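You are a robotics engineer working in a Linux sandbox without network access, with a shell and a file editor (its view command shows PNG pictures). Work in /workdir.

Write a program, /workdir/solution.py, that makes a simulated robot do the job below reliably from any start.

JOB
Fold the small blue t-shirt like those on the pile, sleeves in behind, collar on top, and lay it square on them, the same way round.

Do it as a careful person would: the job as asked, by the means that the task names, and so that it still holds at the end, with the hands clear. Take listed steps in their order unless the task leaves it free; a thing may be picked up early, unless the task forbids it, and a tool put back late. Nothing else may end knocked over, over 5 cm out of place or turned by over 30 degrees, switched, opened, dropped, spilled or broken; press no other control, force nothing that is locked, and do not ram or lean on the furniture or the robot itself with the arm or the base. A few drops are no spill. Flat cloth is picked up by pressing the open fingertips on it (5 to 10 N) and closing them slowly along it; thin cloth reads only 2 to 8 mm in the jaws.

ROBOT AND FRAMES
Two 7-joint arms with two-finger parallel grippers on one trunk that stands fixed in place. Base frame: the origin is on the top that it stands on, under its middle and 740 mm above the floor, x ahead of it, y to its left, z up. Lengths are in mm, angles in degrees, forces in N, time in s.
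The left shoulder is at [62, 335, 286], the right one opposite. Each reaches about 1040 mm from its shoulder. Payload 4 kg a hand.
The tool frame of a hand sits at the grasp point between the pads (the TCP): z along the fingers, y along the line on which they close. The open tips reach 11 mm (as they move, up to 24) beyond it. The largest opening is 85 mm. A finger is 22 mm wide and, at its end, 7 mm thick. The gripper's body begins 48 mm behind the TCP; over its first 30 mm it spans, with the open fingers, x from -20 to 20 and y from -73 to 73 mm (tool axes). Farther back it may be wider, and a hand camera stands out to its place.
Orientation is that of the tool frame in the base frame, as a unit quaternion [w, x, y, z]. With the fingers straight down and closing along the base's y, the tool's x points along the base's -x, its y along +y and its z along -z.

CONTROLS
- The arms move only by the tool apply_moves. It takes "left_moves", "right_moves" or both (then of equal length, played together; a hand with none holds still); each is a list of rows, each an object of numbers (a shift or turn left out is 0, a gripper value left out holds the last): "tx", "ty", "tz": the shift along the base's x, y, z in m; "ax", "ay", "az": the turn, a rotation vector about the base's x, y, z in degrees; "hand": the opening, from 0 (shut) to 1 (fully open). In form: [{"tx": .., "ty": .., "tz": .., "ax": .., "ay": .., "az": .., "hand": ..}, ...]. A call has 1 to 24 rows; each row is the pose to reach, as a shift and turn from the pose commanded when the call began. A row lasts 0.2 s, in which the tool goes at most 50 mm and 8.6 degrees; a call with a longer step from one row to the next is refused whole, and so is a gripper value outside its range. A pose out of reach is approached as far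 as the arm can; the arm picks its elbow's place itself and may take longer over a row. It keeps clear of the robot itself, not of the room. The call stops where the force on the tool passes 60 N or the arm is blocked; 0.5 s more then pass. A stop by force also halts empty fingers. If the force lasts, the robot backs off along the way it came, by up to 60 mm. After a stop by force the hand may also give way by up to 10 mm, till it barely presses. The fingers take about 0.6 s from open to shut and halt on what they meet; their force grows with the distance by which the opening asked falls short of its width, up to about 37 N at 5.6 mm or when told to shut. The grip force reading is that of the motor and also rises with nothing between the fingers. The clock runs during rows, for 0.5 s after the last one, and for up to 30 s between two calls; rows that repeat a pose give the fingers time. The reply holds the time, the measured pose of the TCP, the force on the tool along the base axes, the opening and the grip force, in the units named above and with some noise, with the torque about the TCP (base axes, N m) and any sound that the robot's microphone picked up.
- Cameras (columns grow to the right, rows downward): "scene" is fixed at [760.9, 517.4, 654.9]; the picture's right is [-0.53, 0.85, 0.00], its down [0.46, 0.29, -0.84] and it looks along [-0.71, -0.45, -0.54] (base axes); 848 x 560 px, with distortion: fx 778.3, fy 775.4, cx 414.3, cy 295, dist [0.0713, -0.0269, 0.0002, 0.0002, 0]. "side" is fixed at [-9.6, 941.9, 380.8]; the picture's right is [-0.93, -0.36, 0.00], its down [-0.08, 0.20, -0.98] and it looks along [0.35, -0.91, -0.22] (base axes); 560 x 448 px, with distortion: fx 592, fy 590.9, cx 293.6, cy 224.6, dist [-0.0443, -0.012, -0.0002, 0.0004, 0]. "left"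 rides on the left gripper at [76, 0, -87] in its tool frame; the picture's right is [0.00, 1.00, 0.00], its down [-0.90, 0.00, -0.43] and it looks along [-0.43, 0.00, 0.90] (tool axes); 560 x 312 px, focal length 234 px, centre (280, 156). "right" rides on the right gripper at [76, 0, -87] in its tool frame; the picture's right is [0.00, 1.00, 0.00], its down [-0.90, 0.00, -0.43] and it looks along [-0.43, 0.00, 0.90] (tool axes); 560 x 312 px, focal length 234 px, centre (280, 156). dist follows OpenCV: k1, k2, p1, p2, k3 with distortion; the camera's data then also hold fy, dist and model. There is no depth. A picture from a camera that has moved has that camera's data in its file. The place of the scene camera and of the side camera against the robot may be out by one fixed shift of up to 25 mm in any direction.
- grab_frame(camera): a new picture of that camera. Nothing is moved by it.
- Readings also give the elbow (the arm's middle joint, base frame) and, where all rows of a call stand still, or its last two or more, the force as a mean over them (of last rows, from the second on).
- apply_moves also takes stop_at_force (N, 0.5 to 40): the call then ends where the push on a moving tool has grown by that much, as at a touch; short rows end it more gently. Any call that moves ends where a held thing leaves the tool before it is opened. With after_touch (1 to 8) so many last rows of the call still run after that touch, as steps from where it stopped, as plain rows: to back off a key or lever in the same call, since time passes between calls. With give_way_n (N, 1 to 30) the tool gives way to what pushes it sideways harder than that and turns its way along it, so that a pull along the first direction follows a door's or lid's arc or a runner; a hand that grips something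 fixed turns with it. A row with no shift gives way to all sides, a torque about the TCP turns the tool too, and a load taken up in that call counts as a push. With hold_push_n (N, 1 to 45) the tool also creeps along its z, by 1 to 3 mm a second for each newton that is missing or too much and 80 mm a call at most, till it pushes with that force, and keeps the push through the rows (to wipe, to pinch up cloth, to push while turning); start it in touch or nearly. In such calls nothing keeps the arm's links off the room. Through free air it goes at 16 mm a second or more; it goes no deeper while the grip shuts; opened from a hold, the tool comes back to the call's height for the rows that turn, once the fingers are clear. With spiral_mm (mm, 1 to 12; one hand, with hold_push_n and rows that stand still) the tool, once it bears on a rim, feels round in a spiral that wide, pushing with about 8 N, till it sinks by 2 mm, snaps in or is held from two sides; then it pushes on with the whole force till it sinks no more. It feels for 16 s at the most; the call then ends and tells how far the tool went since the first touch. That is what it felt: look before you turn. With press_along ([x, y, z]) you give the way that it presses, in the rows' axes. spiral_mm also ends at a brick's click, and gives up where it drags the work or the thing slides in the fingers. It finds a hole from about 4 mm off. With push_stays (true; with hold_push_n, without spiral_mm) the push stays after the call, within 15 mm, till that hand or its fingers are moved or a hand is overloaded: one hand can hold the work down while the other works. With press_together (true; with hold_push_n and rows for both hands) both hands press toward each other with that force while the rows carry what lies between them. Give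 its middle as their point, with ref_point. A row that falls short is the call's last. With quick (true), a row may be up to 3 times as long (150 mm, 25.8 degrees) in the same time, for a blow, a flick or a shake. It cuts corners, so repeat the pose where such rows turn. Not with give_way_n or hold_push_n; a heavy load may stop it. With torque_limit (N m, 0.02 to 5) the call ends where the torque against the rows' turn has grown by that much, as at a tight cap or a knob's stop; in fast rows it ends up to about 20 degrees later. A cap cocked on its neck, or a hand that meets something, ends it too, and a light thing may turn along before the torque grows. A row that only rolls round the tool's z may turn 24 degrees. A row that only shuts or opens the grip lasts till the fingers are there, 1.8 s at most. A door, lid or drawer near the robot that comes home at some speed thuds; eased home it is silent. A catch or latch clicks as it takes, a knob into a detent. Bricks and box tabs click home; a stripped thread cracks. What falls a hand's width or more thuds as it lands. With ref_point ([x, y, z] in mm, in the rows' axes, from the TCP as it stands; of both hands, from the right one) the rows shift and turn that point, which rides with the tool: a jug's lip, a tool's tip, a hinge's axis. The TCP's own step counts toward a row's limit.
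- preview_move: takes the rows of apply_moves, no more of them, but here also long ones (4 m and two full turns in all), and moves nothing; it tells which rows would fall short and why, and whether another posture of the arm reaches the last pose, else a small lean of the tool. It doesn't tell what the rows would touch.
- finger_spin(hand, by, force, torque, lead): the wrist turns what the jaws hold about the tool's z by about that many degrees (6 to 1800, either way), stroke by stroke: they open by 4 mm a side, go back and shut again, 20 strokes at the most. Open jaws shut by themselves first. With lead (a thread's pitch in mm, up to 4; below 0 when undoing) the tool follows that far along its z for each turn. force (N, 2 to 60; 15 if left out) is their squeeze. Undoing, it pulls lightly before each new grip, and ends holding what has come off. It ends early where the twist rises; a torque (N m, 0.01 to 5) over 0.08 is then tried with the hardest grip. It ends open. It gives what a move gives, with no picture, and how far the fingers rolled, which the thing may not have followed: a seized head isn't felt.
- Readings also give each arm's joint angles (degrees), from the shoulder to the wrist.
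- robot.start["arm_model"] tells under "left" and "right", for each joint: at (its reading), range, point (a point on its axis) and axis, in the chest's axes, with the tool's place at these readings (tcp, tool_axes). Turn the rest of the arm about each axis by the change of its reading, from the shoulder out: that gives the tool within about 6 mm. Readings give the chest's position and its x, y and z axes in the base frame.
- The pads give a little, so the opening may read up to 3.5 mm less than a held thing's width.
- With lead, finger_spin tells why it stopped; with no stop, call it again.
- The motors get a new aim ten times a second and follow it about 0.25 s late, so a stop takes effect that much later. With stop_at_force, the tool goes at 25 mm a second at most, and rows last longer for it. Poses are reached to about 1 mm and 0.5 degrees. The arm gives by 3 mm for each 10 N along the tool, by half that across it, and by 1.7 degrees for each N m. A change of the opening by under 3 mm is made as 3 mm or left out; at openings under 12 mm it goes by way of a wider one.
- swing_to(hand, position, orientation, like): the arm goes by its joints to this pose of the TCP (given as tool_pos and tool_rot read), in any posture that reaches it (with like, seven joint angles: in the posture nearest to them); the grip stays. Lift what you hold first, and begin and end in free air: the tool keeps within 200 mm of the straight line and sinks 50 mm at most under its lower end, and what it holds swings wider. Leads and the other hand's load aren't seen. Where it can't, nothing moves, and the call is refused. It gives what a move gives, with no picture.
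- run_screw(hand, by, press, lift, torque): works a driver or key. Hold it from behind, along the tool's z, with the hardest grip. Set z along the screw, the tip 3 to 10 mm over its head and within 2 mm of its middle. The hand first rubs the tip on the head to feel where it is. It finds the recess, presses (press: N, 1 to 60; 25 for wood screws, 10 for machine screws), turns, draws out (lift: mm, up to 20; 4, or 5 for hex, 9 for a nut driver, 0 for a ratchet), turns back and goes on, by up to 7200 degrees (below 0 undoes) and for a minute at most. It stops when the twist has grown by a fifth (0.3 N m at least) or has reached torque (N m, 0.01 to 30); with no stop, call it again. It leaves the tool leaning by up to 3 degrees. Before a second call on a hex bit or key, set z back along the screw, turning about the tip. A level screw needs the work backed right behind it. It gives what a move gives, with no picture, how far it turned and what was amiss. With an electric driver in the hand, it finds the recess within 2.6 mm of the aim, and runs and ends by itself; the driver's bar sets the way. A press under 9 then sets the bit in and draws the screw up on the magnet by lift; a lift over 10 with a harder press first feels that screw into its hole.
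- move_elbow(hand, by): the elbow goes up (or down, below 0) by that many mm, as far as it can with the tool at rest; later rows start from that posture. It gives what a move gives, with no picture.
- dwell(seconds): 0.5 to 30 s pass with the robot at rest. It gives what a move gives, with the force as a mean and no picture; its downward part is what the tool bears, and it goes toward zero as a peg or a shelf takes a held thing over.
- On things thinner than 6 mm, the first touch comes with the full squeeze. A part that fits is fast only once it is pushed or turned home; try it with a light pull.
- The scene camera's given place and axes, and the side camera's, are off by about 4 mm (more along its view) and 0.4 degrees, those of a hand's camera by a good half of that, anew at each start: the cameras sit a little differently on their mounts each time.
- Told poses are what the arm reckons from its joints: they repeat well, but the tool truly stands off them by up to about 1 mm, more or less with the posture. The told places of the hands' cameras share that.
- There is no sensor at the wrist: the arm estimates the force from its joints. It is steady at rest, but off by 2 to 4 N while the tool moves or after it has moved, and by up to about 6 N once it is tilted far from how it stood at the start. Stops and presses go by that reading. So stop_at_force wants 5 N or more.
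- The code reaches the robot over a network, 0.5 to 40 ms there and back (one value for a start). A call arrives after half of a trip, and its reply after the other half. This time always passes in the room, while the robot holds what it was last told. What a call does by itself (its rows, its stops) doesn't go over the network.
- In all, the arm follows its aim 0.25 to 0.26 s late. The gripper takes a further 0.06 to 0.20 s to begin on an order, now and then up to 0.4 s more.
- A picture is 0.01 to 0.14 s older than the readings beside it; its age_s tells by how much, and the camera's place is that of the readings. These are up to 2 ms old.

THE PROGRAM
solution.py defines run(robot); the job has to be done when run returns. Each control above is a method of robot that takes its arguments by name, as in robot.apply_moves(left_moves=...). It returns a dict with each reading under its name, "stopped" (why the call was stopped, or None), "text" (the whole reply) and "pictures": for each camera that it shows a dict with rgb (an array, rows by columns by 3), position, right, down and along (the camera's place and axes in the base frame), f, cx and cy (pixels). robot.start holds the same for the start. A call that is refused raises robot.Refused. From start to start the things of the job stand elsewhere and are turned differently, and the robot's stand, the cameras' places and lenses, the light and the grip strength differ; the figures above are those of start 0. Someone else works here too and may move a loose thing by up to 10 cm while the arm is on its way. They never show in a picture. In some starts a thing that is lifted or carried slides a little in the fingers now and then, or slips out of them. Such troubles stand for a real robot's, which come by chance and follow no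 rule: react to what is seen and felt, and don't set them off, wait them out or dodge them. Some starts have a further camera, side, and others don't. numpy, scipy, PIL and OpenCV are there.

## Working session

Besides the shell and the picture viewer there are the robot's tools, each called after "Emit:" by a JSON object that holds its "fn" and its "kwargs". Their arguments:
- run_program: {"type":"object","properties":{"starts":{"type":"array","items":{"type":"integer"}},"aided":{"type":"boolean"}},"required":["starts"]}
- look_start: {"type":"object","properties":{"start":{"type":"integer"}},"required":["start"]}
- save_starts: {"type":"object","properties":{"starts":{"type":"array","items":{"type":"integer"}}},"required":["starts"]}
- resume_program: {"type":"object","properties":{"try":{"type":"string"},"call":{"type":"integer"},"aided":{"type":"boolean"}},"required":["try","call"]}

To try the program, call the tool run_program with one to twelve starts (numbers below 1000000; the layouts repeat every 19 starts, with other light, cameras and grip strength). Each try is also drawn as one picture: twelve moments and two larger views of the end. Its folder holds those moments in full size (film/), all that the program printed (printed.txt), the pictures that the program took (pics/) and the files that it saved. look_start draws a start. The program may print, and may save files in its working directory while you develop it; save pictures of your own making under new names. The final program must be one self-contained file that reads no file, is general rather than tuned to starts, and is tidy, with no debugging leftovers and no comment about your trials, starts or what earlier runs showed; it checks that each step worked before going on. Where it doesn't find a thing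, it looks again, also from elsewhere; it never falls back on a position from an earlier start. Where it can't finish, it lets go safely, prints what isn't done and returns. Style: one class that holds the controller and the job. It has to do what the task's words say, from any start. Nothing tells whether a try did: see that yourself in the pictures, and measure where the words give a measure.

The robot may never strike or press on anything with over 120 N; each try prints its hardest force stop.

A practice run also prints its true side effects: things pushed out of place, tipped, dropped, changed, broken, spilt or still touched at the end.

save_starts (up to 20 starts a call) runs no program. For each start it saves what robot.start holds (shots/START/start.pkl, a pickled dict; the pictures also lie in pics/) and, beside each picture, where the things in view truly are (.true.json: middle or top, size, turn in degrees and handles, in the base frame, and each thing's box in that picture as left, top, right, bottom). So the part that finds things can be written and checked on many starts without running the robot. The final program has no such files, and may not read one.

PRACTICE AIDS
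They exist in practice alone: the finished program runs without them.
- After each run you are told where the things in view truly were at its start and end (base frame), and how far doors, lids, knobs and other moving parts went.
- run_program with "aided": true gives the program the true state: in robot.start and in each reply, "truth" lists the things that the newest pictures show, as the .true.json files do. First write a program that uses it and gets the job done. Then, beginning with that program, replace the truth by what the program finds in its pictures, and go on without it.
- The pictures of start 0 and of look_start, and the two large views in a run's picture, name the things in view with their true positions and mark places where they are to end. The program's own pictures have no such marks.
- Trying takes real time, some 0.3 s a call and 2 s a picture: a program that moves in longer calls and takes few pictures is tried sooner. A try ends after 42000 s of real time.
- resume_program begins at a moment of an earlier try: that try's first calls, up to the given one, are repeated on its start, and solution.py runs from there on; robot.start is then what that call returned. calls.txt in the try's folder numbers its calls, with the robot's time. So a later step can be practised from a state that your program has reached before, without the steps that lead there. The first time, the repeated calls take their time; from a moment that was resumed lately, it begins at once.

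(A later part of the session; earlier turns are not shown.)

View /workdir/pics/m.png

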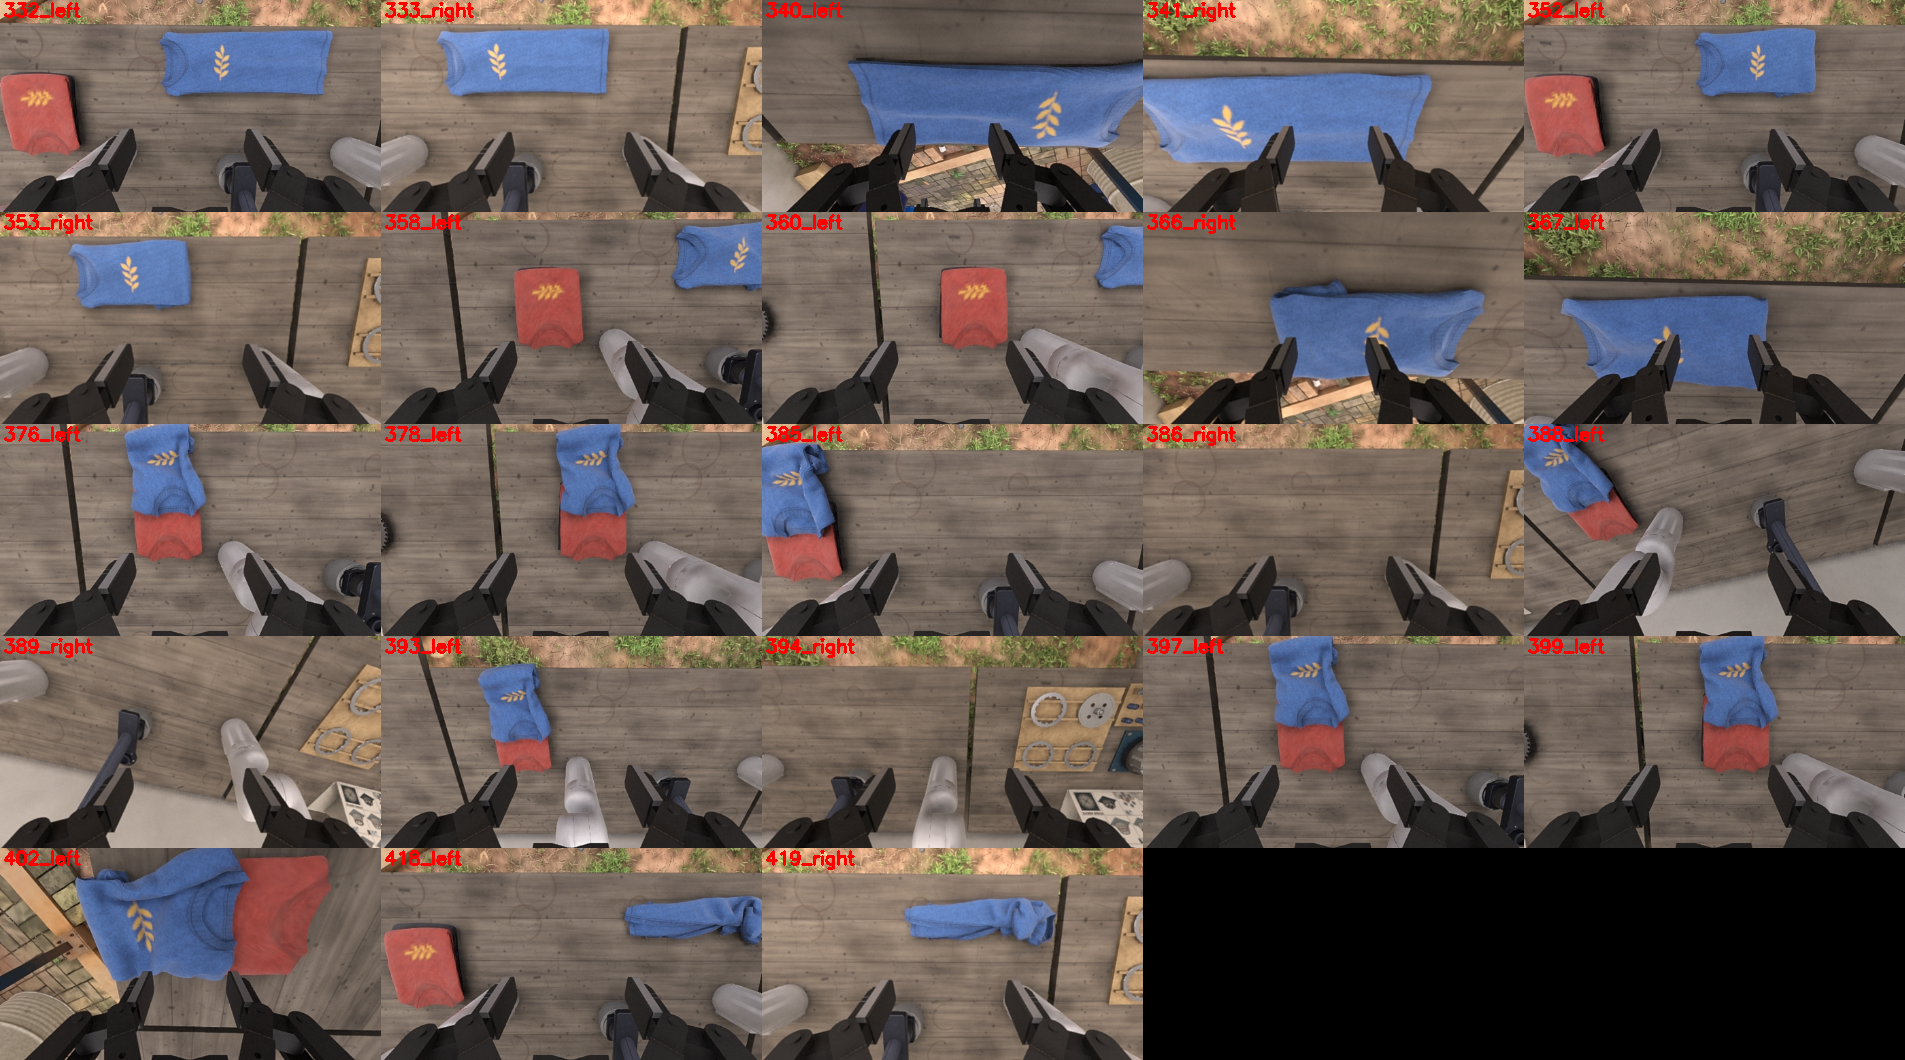

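```bash
cd /workdir/dev; cat src/7_pile.py; cat src/9_job.py
```

```text
    # ------------------------------------------------------------------ the pile

    def view_pile(self, middle):
        """Two pictures from above the pile, taken by the nearer hand."""
        k, pictures = int(middle[1] < 0), []
        for aside in (-60, 60):
            goal = PARK.copy()
            goal[k] = np.r_[middle + [5, SIDES[k] * aside], 330, VIEW[k, 3:]]
            self.travel(goal)
            pictures.append(self.picture(k))
        return pictures

    def map_pile(self, pictures, height):
        """Maps the pile's top shirt and the motif on it."""
        red = self.mosaic(pictures, 'red', self.grid, height)
        top = ndimage.binary_fill_holes(self.patch(red, .18, .12))
        return top, ndimage.binary_erosion(top, iterations=5) & (red < .15)

    def level(self, pictures, place):
        """The height at which two pictures agree best on what lies round a place."""
        def agreement(height):
            shades = [self.sample(picture, 'shade', places, height) for picture in pictures]
            first, second = ((shade - ndimage.gaussian_filter(shade, 5)).ravel() for shade in shades)
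            return first @ second / (norm(first) * norm(second) + 1e-9)

        places = place + np.stack(np.indices((80, 70)), -1) * 2. - [80, 70]
        return max(range(150), key=agreement)

    def pile_sightings(self):
        """Rough places of the pile: where it last was, then where views of both ends of the table show it."""
        if self.pile is not None:
            yield self.pile[:2]
        for x, y, z in ((220, 500, 360), (120, 600, 420), (330, 400, 460)):
            self.travel(np.array([[x, side * y, z, 0, 0, 0, 85.] for side in SIDES]))
            top = self.map_pile([self.picture(k) for k in (0, 1)], 40)[0]
            if top.any():
                yield self.grid[top].mean(0)

    def find_pile(self):
        """Measures the pile: the frame of its middle, which points to its collar, its size and its height."""
        for place in self.pile_sightings():
            pictures = self.view_pile(place)
            height = self.level(pictures, place)
            top, motif = self.map_pile(pictures, height - 4)
            if motif.sum() < 40:
                continue
            edge = self.outline(top)
            middle, _, angle = cv2.minAreaRect(edge.astype(np.float32))
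            angle += 90 * np.round(wrap(heading(middle - self.grid[motif].mean(0)) - angle) / 90)
            width, length = np.ptp(within(edge, np.r_[middle, angle]), axis=0) + [7, 10]
            log('PILE', np.array(middle), angle, height, width, length)  # dev
            if 150 < width < 240 and 190 < length < 280 and 5 < height < 145:
                self.pile, self.pile_height = np.r_[middle, angle], height + PRINT_DEPTH
                self.width, self.length = width, length
                return
        raise RuntimeError('the pile is not to be seen')

    def push_pile(self, place):
        """Pushes the pile lengthwise to a place, with the open fingers."""
        k, way = int(self.pile[1] < 0), within(place, self.pile)[1]
        behind, path = self.pile[2] + 180 * (way > 0), []
        out = heading(self.pile[:2] + self.length / 2 * unit(behind) - SHOULDERS[k, :2])
        for gap, z in ((38, 160), (38, 5), (10 - abs(way), 5), (38 - abs(way), 8), (38 - abs(way), 160)):
            spot = self.pile[:2] + (self.length / 2 + gap) * unit(behind)
            path.append(self.poised(k, spot, out + wrap(behind - out), 85, z, max(gap / 6 - 12, -26))[1])
        self.travel(self.changed(path[0], [k], up=140))
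        if not (self.go(path[:1]) and self.go(path[1:3], 20) and self.go(path[3:], 45)):
            self.let_go()
        self.pile = np.r_[placed([0, way], self.pile), self.pile[2]]

    def fetch_pile(self):
        """Measures the pile anew, and pushes it forward where it stands too far back for both hands."""
        for _ in range(3):
            self.find_pile()
            lack = max([COLLAR_X, FOLD_X] - placed(np.outer(SIDES, [0, self.length / 2]), self.pile)[:, 0])
            if lack < 0:
                return
            if self.pile_home is None:
                self.pile_home = self.pile[:2]
            self.push_pile(self.pile[:2] + [lack + 20, 0])
        raise RuntimeError('the pile is out of reach')

    def put_pile_back(self):
        """Returns a pile that was pushed forward to its own place."""
        if self.pile_home is None:
            return
        self.push_pile(self.pile_home)
        pictures = self.view_pile(self.pile_home)
        self.map_cloth(pictures, self.pile_height)
        top = (self.cloth | self.map_pile(pictures, self.pile_height)[0]) & (self.off_pile(self.grid) < 100)
        log('BACK', self.grid[top].mean(0), self.pile_home)  # dev
        if not top.any() or norm(self.grid[top].mean(0) - self.pile_home) > 40:
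            raise RuntimeError('the pile is not back in its place')

    def pile_route(self, places, frame, short):
        """The route that lifts the shirt by two places and lays it on the pile, collar first, short mm toward the front."""
        def over(along):
            return placed([0, self.length / 2 - 13 - along + short * np.sign(unit(self.pile[2])[0])], self.pile)

        middle, angle, distance = places.mean(0), heading(places[0] - places[1]), norm(places[0] - places[1]) + 6
        end, hang, top = angle + wrap(self.pile[2] - frame[2]), self.length - 45, self.pile_height
        high = top + hang + 40
        lift = ((0, 0), (20, 14), (60, 110), (100, 200), (100, high))
        descent = ((2, hang + 40), (2, hang + 35), (2, hang + 15), (15, hang - 22),
                   (hang / 2 - 14, hang / 2 - 8), (hang - 68, 38), (hang - 10, 26))
        keys = [[*middle + along * unit(frame[2]), z, angle] for along, z in lift]
        keys += [[290, np.clip(self.pile[1], -120, 120), high, angle], [290, np.clip(self.pile[1], -250, 250), high, end],
                 [max(over(0)[0], 270), over(0)[1], high, end]]
        keys += [[*over(along), top + z, end] for along, z in descent]
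        return self.swept(*[key + [distance] for key in keys])

    def lay_on_pile(self, frame):
        """Lifts the shirt at its last fold, so that the hem's part falls in behind, and lays it on the pile."""
        self.fetch_pile()
        self.travel(VIEW)
        line = LENGTH - self.length + 8
        places = self.span(*placed([[side * (23 - self.width / 2), line] for side in SIDES], frame), 13)
        routes = [(short, self.pile_route(places, frame, short)) for short in (0, 5, 10, 16, 24, 40, 120, 140)]
        grips = [(place, frame[2], (-8, 8)) for place in places]
        return self.carry(grips, routes, stroke=22, opening=56, height=-min(self.misses, 2), stride=45)

    def look_on_pile(self):
        """Maps the shirt from above the pile. Tells whether it lies there face up and covers the pile."""
        self.map_cloth(self.view_pile(self.pile[:2]), self.pile_height + 12)
        self.snap(self.pile_height + 12)  # dev
        uncovered = self.map_pile(self.pictures, self.pile_height)[0].any()
        return self.face_up() and not uncovered and self.off_pile(self.grid[self.cloth]).max() < 40

    def neat(self):
        """Tells whether the shirt on the pile has the pile's size and edges, and is square, centred and flat."""
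        outline = within(self.outline(self.cloth), self.pile)
        beyond = np.array([outline.max(0), -outline.min(0)]) - [self.width / 2, self.length / 2]
        shape = self.trimmed(-self.width / 2, self.width / 2, LENGTH - self.length) - [0, LENGTH - self.length / 2]
        frame = self.fit(self.edge(shape), self.pile, [15])
        misfit = self.misfit(self.edge(shape), frame)
        slices = [outline[abs(outline[:, 1] - along) < 6, 0] for along in range(-100, 90, 10)]
        sides = np.array([[across.max(initial=0), -across.min(initial=0)] for across in slices])
        bulge = (sides.max(0) - np.median(sides, 0)).max()
        thickness = self.level(self.pictures, self.grid[self.motif].mean(0)) + PRINT_DEPTH - self.pile_height
        self.mark(placed(shape, frame), (0, 255, 255), line=True); self.mark(placed(shape, self.pile), (0, 255, 0), line=True); log('ONPILE', within(frame[:2], self.pile), wrap(frame[2] - self.pile[2]), 'size', beyond.sum(0), 'beyond', beyond.ravel(), 'misfit', np.r_[misfit.min(), misfit.max()], 'bulge', bulge, 'motif', self.motif_in(frame), 'thick', thickness)  # dev
        fitting = abs(beyond.sum(0)).max() < 20 and -18 < beyond.min() and beyond.max() < 14
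        square = -24 < misfit.min() and misfit.max() < 13 and bulge < 15 and abs(wrap(frame[2] - self.pile[2])) < 7
        return fitting and square and abs(self.motif_in(frame)[0]) < 16 and thickness < 54

    def pat(self):
        """Presses the shirt gently down on the pile, place by place."""
        k, path = int(self.pile[1] < 0), []
        for spot in itertools.product((35, -25, -85), (-35, 35)):
            cost, pair = self.poised(k, placed(spot[::-1], self.pile), 0, 45, self.pile_height + 13)
            if cost < UNUSABLE:
                path += [self.changed(pair, [k], up=up) for up in (55, 0, 0, 55)]
        if path:
            self.travel(self.changed(path[0], [k], up=80))
            if not self.go(path + [self.changed(path[-1], [k], up=80)], 40):
                self.let_go()

    def square_up(self):
        """Pats the shirt flat on the pile. Tells whether it lies neat then."""
        if not self.look_on_pile():
            if self.face_up(): self.neat()  # dev
            return False
        self.neat()  # dev
        self.pat()
        return self.look_on_pile() and self.neat()

    def take_off_pile(self):
        """Pinches the shirt where it lies on the pile, and draws it out along the table."""
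        self.look_on_pile()
        depth = np.where(self.off_pile(self.grid) < -30, self.depth, 0) * self.chance.uniform(.5, 1, MAP_SHAPE)
        if depth.max() < 12:
            return None
        grip = self.grid.reshape(-1, 2)[np.argmax(depth)], self.pile[2], (-45, 45)
        return self.draw_out(grip, height=self.pile_height + 7 - 4 * min(self.misses, 3), opening=60)

    # ------------------------------------------------------------------ the job

    def fold_onto_pile(self):
        if self.pile is None:
            for k in (0, 1):
                if abs(self.read(k, 'joint angles')[2]) > 60:
                    self.swing(k, self.pair[k] + [0, 0, 30, 0, 0, 0, 0])
            self.find_pile()
        while True:
            laid = self.fold(self.spread())
            log('RESULT laid', laid, self.carries)  # dev
            if laid and self.square_up():
                return
            if laid and self.carries > MOST_CARRIES - 18:
                print('Not done: the shirt lies on the pile, but not neatly.')
                return
            print('The fold did not come out neatly: beginning again.')

    def empty_hands(self):
        if self.holding() or self.pair[:, 2].min() < 100:
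            self.let_go()

    def attempt(self, step):
        """Runs a step. Tells whether it got to its end, and prints why if it did not."""
        try:
            step()
        except (RuntimeError, self.robot.Refused) as trouble:
            print(f'Not done: {trouble}.')
            log(traceback.format_exc())  # dev
            return False
        except Exception: log(traceback.format_exc()); print(traceback.format_exc()[-300:]); return False  # dev
        return True

    def work(self):
        for _ in range(4):
            ended = self.attempt(self.fold_onto_pile)
            self.attempt(self.empty_hands)
            if ended or self.carries >= MOST_CARRIES:
                break
        self.attempt(self.put_pile_back)
        self.attempt(lambda: self.travel(VIEW))


def run(robot):
    ShirtFolder(robot).work()
```

```bash
cd /workdir/dev; cat src/1_head.py src/2_arms.py
```

```text
"""Folds the blue t-shirt and lays it on the pile of folded ones.

The shirt is lifted and laid out till it lies flat and face up. Its sides, with their sleeves, and its
hem are tucked in behind, and the last fold is made as it is carried to the pile. Every step is planned
from new pictures of the hand cameras and checked in the next ones; a poor fold is begun anew.

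Lengths are in mm, angles in degrees. A hand's pose is a vector of seven numbers: the place of its
shut fingertips (x, y, z), the heading on which its camera stands out, the lean of its fingers
toward x and y, and its opening. A pair holds the poses of the left and the right hand.
"""
import contextlib
import itertools
import builtins, time, traceback  # dev

import cv2
import numpy as np
from scipy import ndimage
from scipy.optimize import least_squares
from scipy.spatial.distance import cdist
from scipy.spatial.transform import Rotation

# The robot.
HANDS = ('left', 'right')
SIDES = (1, -1)
SHOULDERS = np.array([[60., 330, 286], [60, -330, 286]])
UPPER_ARM, FOREARM, WRIST_TO_TIP, TCP_TO_TIP = 421, 314, 334, 24
HAND_BALLS = np.array([  # x, y, z from the fingertips, radius, growth of y with the opening
    [0, 6, -20, 13, .5], [0, -6, -20, 13, -.5], [0, 25, -79, 24, .25], [0, -25, -79, 24, -.25],
    [0, 0, -134, 44, 0], [-38, 0, -129, 26, 0], [76, 0, -111, 24, 0], [48, 0, -170, 36, 0],
    [0, 0, -195, 42, 0], [0, 0, -260, 45, 0], [0, 0, -334, 55, 0]])
RADII = np.r_[HAND_BALLS[:, 3], 48, 48, 48, 60, 52, 52, 52, 52]
MAST = (([0, 0, 0], [0, 0, 40], 52), ([-75, 0, 80], [45, 0, 80], 40), ([0, 0, 100], [-190, 0, 800], 22))
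VIEW = np.array([[225., 130, 310, 0, 16, 0, 85], [225, -130, 310, 0, 16, 0, 85]])
PARK = np.array([[300., 430, 330, 0, 5, 0, 85], [300, -430, 330, 0, 5, 0, 85]])
ELBOW_LIMIT, FRONT_LIMIT = -185, 510  # the least x of an elbow, and the greatest of any part of an arm
MOST_CARRIES = 80
UNUSABLE = 60  # the cost from which a pose is not used

# The map of the table, and the part of it that the hands work on.
MAP_ORIGIN, MAP_SHAPE, MAP_STEP = np.array([-240., -800]), (380, 800), 2.
NEAR_X, FAR_X = -80, 388
COLLAR_X, FOLD_X = 10, 72  # the least x of the pile's two ends at which both hands can work there

# The shirt: across from its middle, and along from its hem.
HALF_WIDTH, LENGTH, ARMPIT, MOTIF = 157, 437, 240, 279
BODY = np.array([[-157., 0], [157, 0], [157, 391], [52, 434], [0, 426], [-52, 434], [-157, 391]])
PRINT_DEPTH = 9  # how far the motif of a folded shirt lies under its highest place


def log(*a):  # dev
    with open('log.txt', 'a') as f: builtins.print(*[np.round(x).astype(int).tolist() if isinstance(x, np.ndarray) else round(float(x), 2) if isinstance(x, (float, np.floating)) else x for x in a], file=f)  # dev
def unit(angle):
    return np.stack([np.cos(np.radians(angle)), np.sin(np.radians(angle))], -1)


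def heading(vector):
    return np.degrees(np.arctan2(vector[..., 1], vector[..., 0]))


def wrap(angle):
    return (angle + 180) % 360 - 180


def norm(vector):
    return np.linalg.norm(vector, axis=-1)


def placed(points, frame):
    """Points given across and along a frame (x, y, heading), on the table."""
    return frame[:2] + np.asarray(points) @ unit(frame[2] - np.array([90, 0]))


def within(places, frame):
    """Places on the table, across and along a frame."""
    return (places - frame[:2]) @ unit(frame[2] - np.array([90, 0])).T


class ShirtFolder:
    def __init__(self, robot):
        self.robot = robot
        self.reading = robot.start
        self.pair = np.array([self.measured(k) for k in (0, 1)])
        self.grid = np.stack(np.indices(MAP_SHAPE), -1) * MAP_STEP + MAP_ORIGIN
        self.pictures = []
        self.casts = np.ones((2, 3), np.float32)
        self.cloth = self.depth = self.motif = None
        self.pile = self.pile_home = self.pile_height = self.width = self.length = None
        self.released = None
        self.carries = self.misses = 0
        self.chance = np.random.default_rng(0)
        self.t0 = time.time(); self.shots = 0; self.marks = []  # dev

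    # ------------------------------------------------------------------ the arms' geometry

    @staticmethod
    def rotation(pose):
        lean = np.stack([pose[..., 5], -pose[..., 4], 0 * pose[..., 4]], -1)
        down = 180 * np.concatenate([unit(pose[..., 3] / 2), 0 * pose[..., :1]], -1)
        return Rotation.from_rotvec(lean, degrees=True) * Rotation.from_rotvec(down, degrees=True)

    def tool_point(self, pose):
        return pose[:3] - self.rotation(pose).apply([0, 0, TCP_TO_TIP])

    def read(self, k, name):
        return np.array(self.reading[f'{HANDS[k]}_{name}'], float)

    def measured(self, k):
        axes = Rotation.from_quat(np.roll(self.read(k, 'tool_rot'), -1)).as_matrix()
        tip = self.read(k, 'tool_pos') + TCP_TO_TIP * axes[:, 2]
        lean = np.degrees(np.arccos(np.clip(-axes[2, 2], -1, 1))) * unit(heading(axes[:, 2]))
        camera = heading(Rotation.from_rotvec([-lean[1], lean[0], 0], degrees=True).apply(axes[:, 0]))
        rough = heading(tip - SHOULDERS[k]) - SIDES[k] * self.read(k, 'joint angles')[6]
        return np.r_[tip, rough + wrap(camera - rough), lean, self.read(k, 'width')]

    def arm(self, k, poses):
        """For each pose, with the elbow up: the balls that cover the arm, and how far its joints are overstrained."""
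        axes = self.rotation(poses).as_matrix()
        fingers = axes[:, :, 2]
        wrist = poses[:, :3] - WRIST_TO_TIP * fingers
        span = wrist - SHOULDERS[k]
        radius, reach, out = norm(span[:, :2]), norm(span), unit(heading(span))
        rise = np.arctan2(span[:, 2], radius) + np.arccos(
            np.clip((reach ** 2 + UPPER_ARM ** 2 - FOREARM ** 2) / (2 * reach * UPPER_ARM), -1, 1))
        elbow = SHOULDERS[k] + UPPER_ARM * np.c_[out * np.cos(rise)[:, None], np.sin(rise)]
        fore = (wrist - elbow) / norm(wrist - elbow)[:, None]
        in_tool = np.einsum('ni,nij->nj', fore, axes)
        bend = np.degrees(np.arccos(np.clip(in_tool[:, 2], -1, 1)))
        flex = np.degrees(np.arcsin(np.clip((np.cross(fore, fingers)[:, :2] * unit(heading(span) + 90)).sum(1), -1, 1)))
        rough = poses[:, 3] - heading(span)
        roll = rough + wrap(heading(in_tool) - rough)
        strain = np.maximum(0, [254 - reach, reach - 712, 70 - radius, 4 * (bend - 110), 4 * (10 - flex),
                                4 * (abs(roll) - 160), 4 * (abs(heading(span)) - 150)]).sum(0)
        local = HAND_BALLS[:, :3] + poses[:, 6, None, None] * np.outer(HAND_BALLS[:, 4], [0, 1, 0])
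        links = [wrist + (elbow - wrist) * t for t in (.25, .5, .75, 1)]
        links += [elbow + (SHOULDERS[k] - elbow) * t for t in (.2, .4, .6, .8)]
        hand = poses[:, None, :3] + np.einsum('nij,nmj->nmi', axes, local)
        return np.concatenate([hand, np.stack(links, 1)], 1), strain

    @staticmethod
    def room(k, balls):
        """The least distance of an arm from the mast, the arms' feet, the table and the wall."""
        def gaps(start, end, radius):
            start, way = np.array(start, float), np.subtract(end, start)
            along = np.clip((balls - start) @ way / (way @ way), 0, 1)
            return norm(balls - start - along[..., None] * way) - radius - RADII

        found = [gaps(*part).min(1) for part in MAST]
        for j, top in enumerate(SHOULDERS):
            count = len(HAND_BALLS) if j == k else len(RADII)
            found.append(gaps(top * [1, 1, 0], top, 50)[:, :count].min(1))
            found.append(gaps(top - [0, 0, 10], top, 72)[:, :count].min(1))
        found.append((balls[:, 4:, 2] - RADII[4:]).min(1))
        found.append((FRONT_LIMIT - balls[..., 0] - RADII).min(1))
        found.append((balls[..., 0] - RADII + 280).min(1))
        return np.min(found, 0)

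    @staticmethod
    def crowding(gap):
        return (np.maximum(0, 22 - gap) / 7) ** 2 + 10 * np.maximum(0, 5 - gap)

    def choose(self, options):
        """Picks the cheapest pair from each hand's (poses, costs). Returns its cost and the pair."""
        kept = []
        for k, (poses, costs) in enumerate(options):
            balls, strain = self.arm(k, poses)
            costs = costs + 6 * strain + self.crowding(self.room(k, balls))
            order = np.argsort(costs)
            order = np.r_[order[:20], order[20:120:4]]
            kept.append((poses[order], costs[order], balls[order]))
        for count in (1, None):
            (left, left_costs, left_balls), (right, right_costs, right_balls) = ([a[:count] for a in b] for b in kept)
            gap = cdist(left_balls.reshape(-1, 3), right_balls.reshape(-1, 3)).reshape(len(left), -1, len(right), len(RADII))
            between = self.crowding(((gap - RADII).min(3) - RADII[:, None]).min(1))
            if not between.any():
                break
        crossed = abs(wrap(heading(left[0] - right[0]) - 90)) > 115
        total = left_costs[:, None] + right_costs + between + UNUSABLE * crossed
        i, j = np.unravel_index(np.argmin(total), total.shape)
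        return total[i, j], np.array([left[i], right[j]])

    def leaned(self, pair):
        """The pair with the fingers leaned as little away from the wish as reach and room allow, and its cost."""
        changes = np.array(list(itertools.product(range(-45, 46, 5), repeat=2)), float)
        costs = (norm(changes) / 20) ** 2
        return self.choose([(pose + np.pad(changes, ((0, 0), (4, 1))), costs) for pose in pair])

    def way(self, start, goal):
        """Pairs that lead through free air from start to goal, with each hand round the other hand and its arm's foot."""
        change = goal - start
        count = int(max(norm(change[:, :3]).max() / 110, abs(change[:, 3]).max() / 44)) + 1
        apart = min(norm(pair[0, :2] - pair[1, :2]) for pair in (start, goal))
        path = []
        for step in range(1, count):
            pair = start + change * step / count
            between = pair[0, :2] - pair[1, :2]
            pair[:, :2] += np.outer(SIDES, between) * max(0, min(apart, 300) / norm(between) - 1) / 2
            beside = np.maximum(0, 170 ** 2 - (pair[:, 1] - SHOULDERS[::-1, 1]) ** 2)
            pair[:, 0] = np.where(beside > 0, np.maximum(pair[:, 0], SHOULDERS[:, 0] + np.sqrt(beside)), pair[:, 0])
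            path.append(self.leaned(pair)[1])
        return path + [goal]

    # ------------------------------------------------------------------ moving

    def encode(self, path):
        """The rows of a path, for the hands that move in it."""
        moves = {}
        for k, start in enumerate(self.pair):
            if all(np.allclose(pair[k], start) for pair in path):
                continue
            rows, opening = [], start[6]
            for pair in path:
                shift = (self.tool_point(pair[k]) - self.tool_point(start)) / 1000
                turn = (self.rotation(pair[k]) * self.rotation(start).inv()).as_rotvec(degrees=True)
                rows.append(dict(zip(('tx', 'ty', 'tz', 'ax', 'ay', 'az'), np.r_[shift, turn].tolist())))
                if pair[k, 6] != opening:
                    opening = pair[k, 6]
                    rows[-1]['hand'] = float(np.clip(opening / 85, 0, 1))
            moves[HANDS[k] + '_moves'] = rows
        return moves

    def in_rows(self, path, stride):
        rows, at = [], self.pair
        for goal in path:
            change = goal - at
            count = int(max(norm(change[:, :3]).max() / stride, norm(change[:, 3:6]).max() / 22)) + 1
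            rows += [np.c_[(at + change * step / count)[:, :6], goal[:, 6]] for step in range(1, count + 1)]
            at = goal
        return rows

    def clear(self, path):
        """Tells whether the arms keep clear of each other and of the room along a path."""
        rows = np.array(self.in_rows(path, 25))
        left, right = (self.arm(k, rows[:, k])[0] for k in (0, 1))
        between = norm(left[:, :, None] - right[:, None]) - RADII - RADII[:, None]
        log('   gaps', between.min(), self.room(0, left).min(), self.room(1, right).min())  # dev
        return min(between.min(), self.room(0, left).min(), self.room(1, right).min()) > 0

    def reachable(self, path):
        """Tells whether the arms' joints can follow a path."""
        picked = [path[i] for i in np.unique(np.linspace(0, len(path) - 1, 24).round().astype(int))]
        try:
            text = self.robot.preview_move(**self.encode(picked))['text']
        except self.robot.Refused:
            log('   preview refused', traceback.format_exc()[-200:])  # dev
            return False
        if 'short' in text: log('   preview', len(picked), text[:260])  # dev
        return 'short' not in text

    def bearing(self, k, poses):
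        """The heading of the wrist from the shoulder."""
        return heading(poses[..., :3] - self.rotation(poses).apply([0, 0, WRIST_TO_TIP]) - SHOULDERS[k])

    def astray(self, k):
        """How far an elbow has wandered from its highest place, along x, y and z."""
        return self.read(k, 'elbow') - self.arm(k, self.pair[[k]])[0][0, len(HAND_BALLS) + 3]

    def raise_elbow(self, k):
        """Brings up an elbow that has wandered back or down."""
        ahead, _, up = self.astray(k)
        if ahead < -50 and self.read(k, 'elbow')[0] < ELBOW_LIMIT + 110 or up < -100:
            with contextlib.suppress(self.robot.Refused):
                self.reading = self.robot.move_elbow(hand=HANDS[k], by=150)
                self.report('elbow')  # dev

    def safe_rows(self, rows):
        """How many of the rows can be played before an elbow could have wandered too far back."""
        counts = []
        for k, poses in enumerate(np.swapaxes([self.pair] + rows, 0, 1)):
            drift = np.cumsum(3 * abs(wrap(np.diff(self.bearing(k, poses)))) + norm(np.diff(poses[:, 3:6], axis=0)) / 2)
            if drift[-1] > max(self.read(k, 'elbow')[0] - ELBOW_LIMIT, 30) and poses[0, 2] > 30:
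                self.raise_elbow(k)
            counts.append(np.sum(drift < max(self.read(k, 'elbow')[0] - ELBOW_LIMIT, 90)))
        return max(1, min(counts))

    def go(self, path, stride=100.):
        """Plays a path at stride mm a row. Tells whether the hands got to its end."""
        rows = self.in_rows(path, stride)
        while rows:
            count = self.safe_rows(rows[:24])
            part, rows = rows[:count], rows[count:]
            moves = self.encode(part)
            if not moves:
                continue
            steps = np.diff([self.pair] + part, axis=0)
            quick = norm(steps[..., :3]).max() > 45 or norm(steps[..., 3:6]).max() > 7.5
            self.reading = self.robot.apply_moves(**moves, **({'quick': True} if quick else {}))
            self.pair = part[-1].copy()
            self.report(len(part))  # dev
            arrived = not self.reading['stopped']
            for k in (0, 1):
                pose = self.measured(k)
                off = norm(pose[:3] - self.pair[k, :3]) > 14 or norm(pose[3:6] - self.pair[k, 3:6]) > 6
                if off or self.reading['stopped'] or f'{HANDS[k]} hand out of reach' in self.reading['text']:
                    self.pair[k, :6] = pose[:6]
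                    self.pair[k, 6] = pose[6] if self.reading['stopped'] or pose[6] > 12 else 0
                arrived = arrived and not off
            if not arrived:
                return False
        return True

    def report(self, n):  # dev
        r = self.reading; log(f"  [{r['clock']:.1f}] rows {n} real {time.time() - self.t0:.0f}", r['stopped'] or '')  # dev
        for k in (0, 1): log('     ', HANDS[k][0], self.pair[k], 'err', (self.measured(k) - self.pair[k])[:4], 'F', self.read(k, 'wrist_force'), 'w', r[HANDS[k] + '_width'], 'q', self.read(k, 'joint angles'), 'el', self.read(k, 'elbow'))  # dev
        for l in r['text'].split('\n'):  # dev
            if l and not l.startswith(('left_', 'right_', 'chest', 'clock', 'stopped', 'hardest', 'stops so')) and 'joints allow' not in l and n != 'elbow': log('     !', l[:250])  # dev
    def swing(self, k, pose):
        """Takes an arm to a pose by its joints, into the posture with the elbow up. Tells whether there was a way."""
        out = self.bearing(k, pose)
        like = np.array([-SIDES[k] * out, -10, 0, 110, 0, 65, -SIDES[k] * (pose[3] - out)])
        for _ in range(2):
            self.raise_elbow(k)
        try:
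            self.reading = self.robot.swing_to(hand=HANDS[k], position=self.tool_point(pose).tolist(), like=like.tolist(),
                                               orientation=np.roll(self.rotation(pose).as_quat(), 1).tolist())
        except self.robot.Refused:
            log('   swing refused', k, pose, traceback.format_exc()[-50:].strip())  # dev
            return False
        self.pair[k] = self.measured(k)
        self.report('swing')  # dev
        return True

    def better_swung(self, k, pose):
        """Tells whether the way to a pose turns an arm far round its shoulder, with room for the arc."""
        ends = np.array([self.pair[k], pose])
        arc, spans = np.linspace(*ends, 12), ends[:, :2] - SHOULDERS[k, :2]
        arc[:, :2] = SHOULDERS[k, :2] + np.linspace(*norm(spans), 12)[:, None] * unit(np.linspace(*heading(spans), 12))
        twist = self.read(k, 'joint angles')[2] + SIDES[k] * np.diff(self.bearing(k, ends))[0] / 2
        return abs(twist) > 30 and (self.arm(k, arc)[0][..., 0] + RADII).max() < FRONT_LIMIT - 40

    def travel(self, goal):
        """Takes the empty hands to a pair in free air, and untwists an arm whose elbow has wandered."""
        near = self.way(self.pair, goal)[-2:][0] if norm(goal[0, :3] - goal[1, :3]) < 240 else goal
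        for k in (0, 1, 0):
            if norm(self.pair[k, :3] - near[k, :3]) > 50 and self.better_swung(k, near[k]):
                self.swing(k, near[k])
        if not self.go(self.way(self.pair, goal)):
            for k in np.argsort(-self.pair[:, 1] * SIDES):
                self.swing(k, PARK[k])
            self.go(self.way(self.pair, goal))
        for k in (0, 1):
            if abs(self.read(k, 'joint angles')[2]) > 45 or norm(self.astray(k)) > 170:
                self.swing(k, goal[k] + [0, 0, 30, 0, 0, 0, 0])
        if not self.go([goal]):
            raise RuntimeError('the arms do not get where they should')
```

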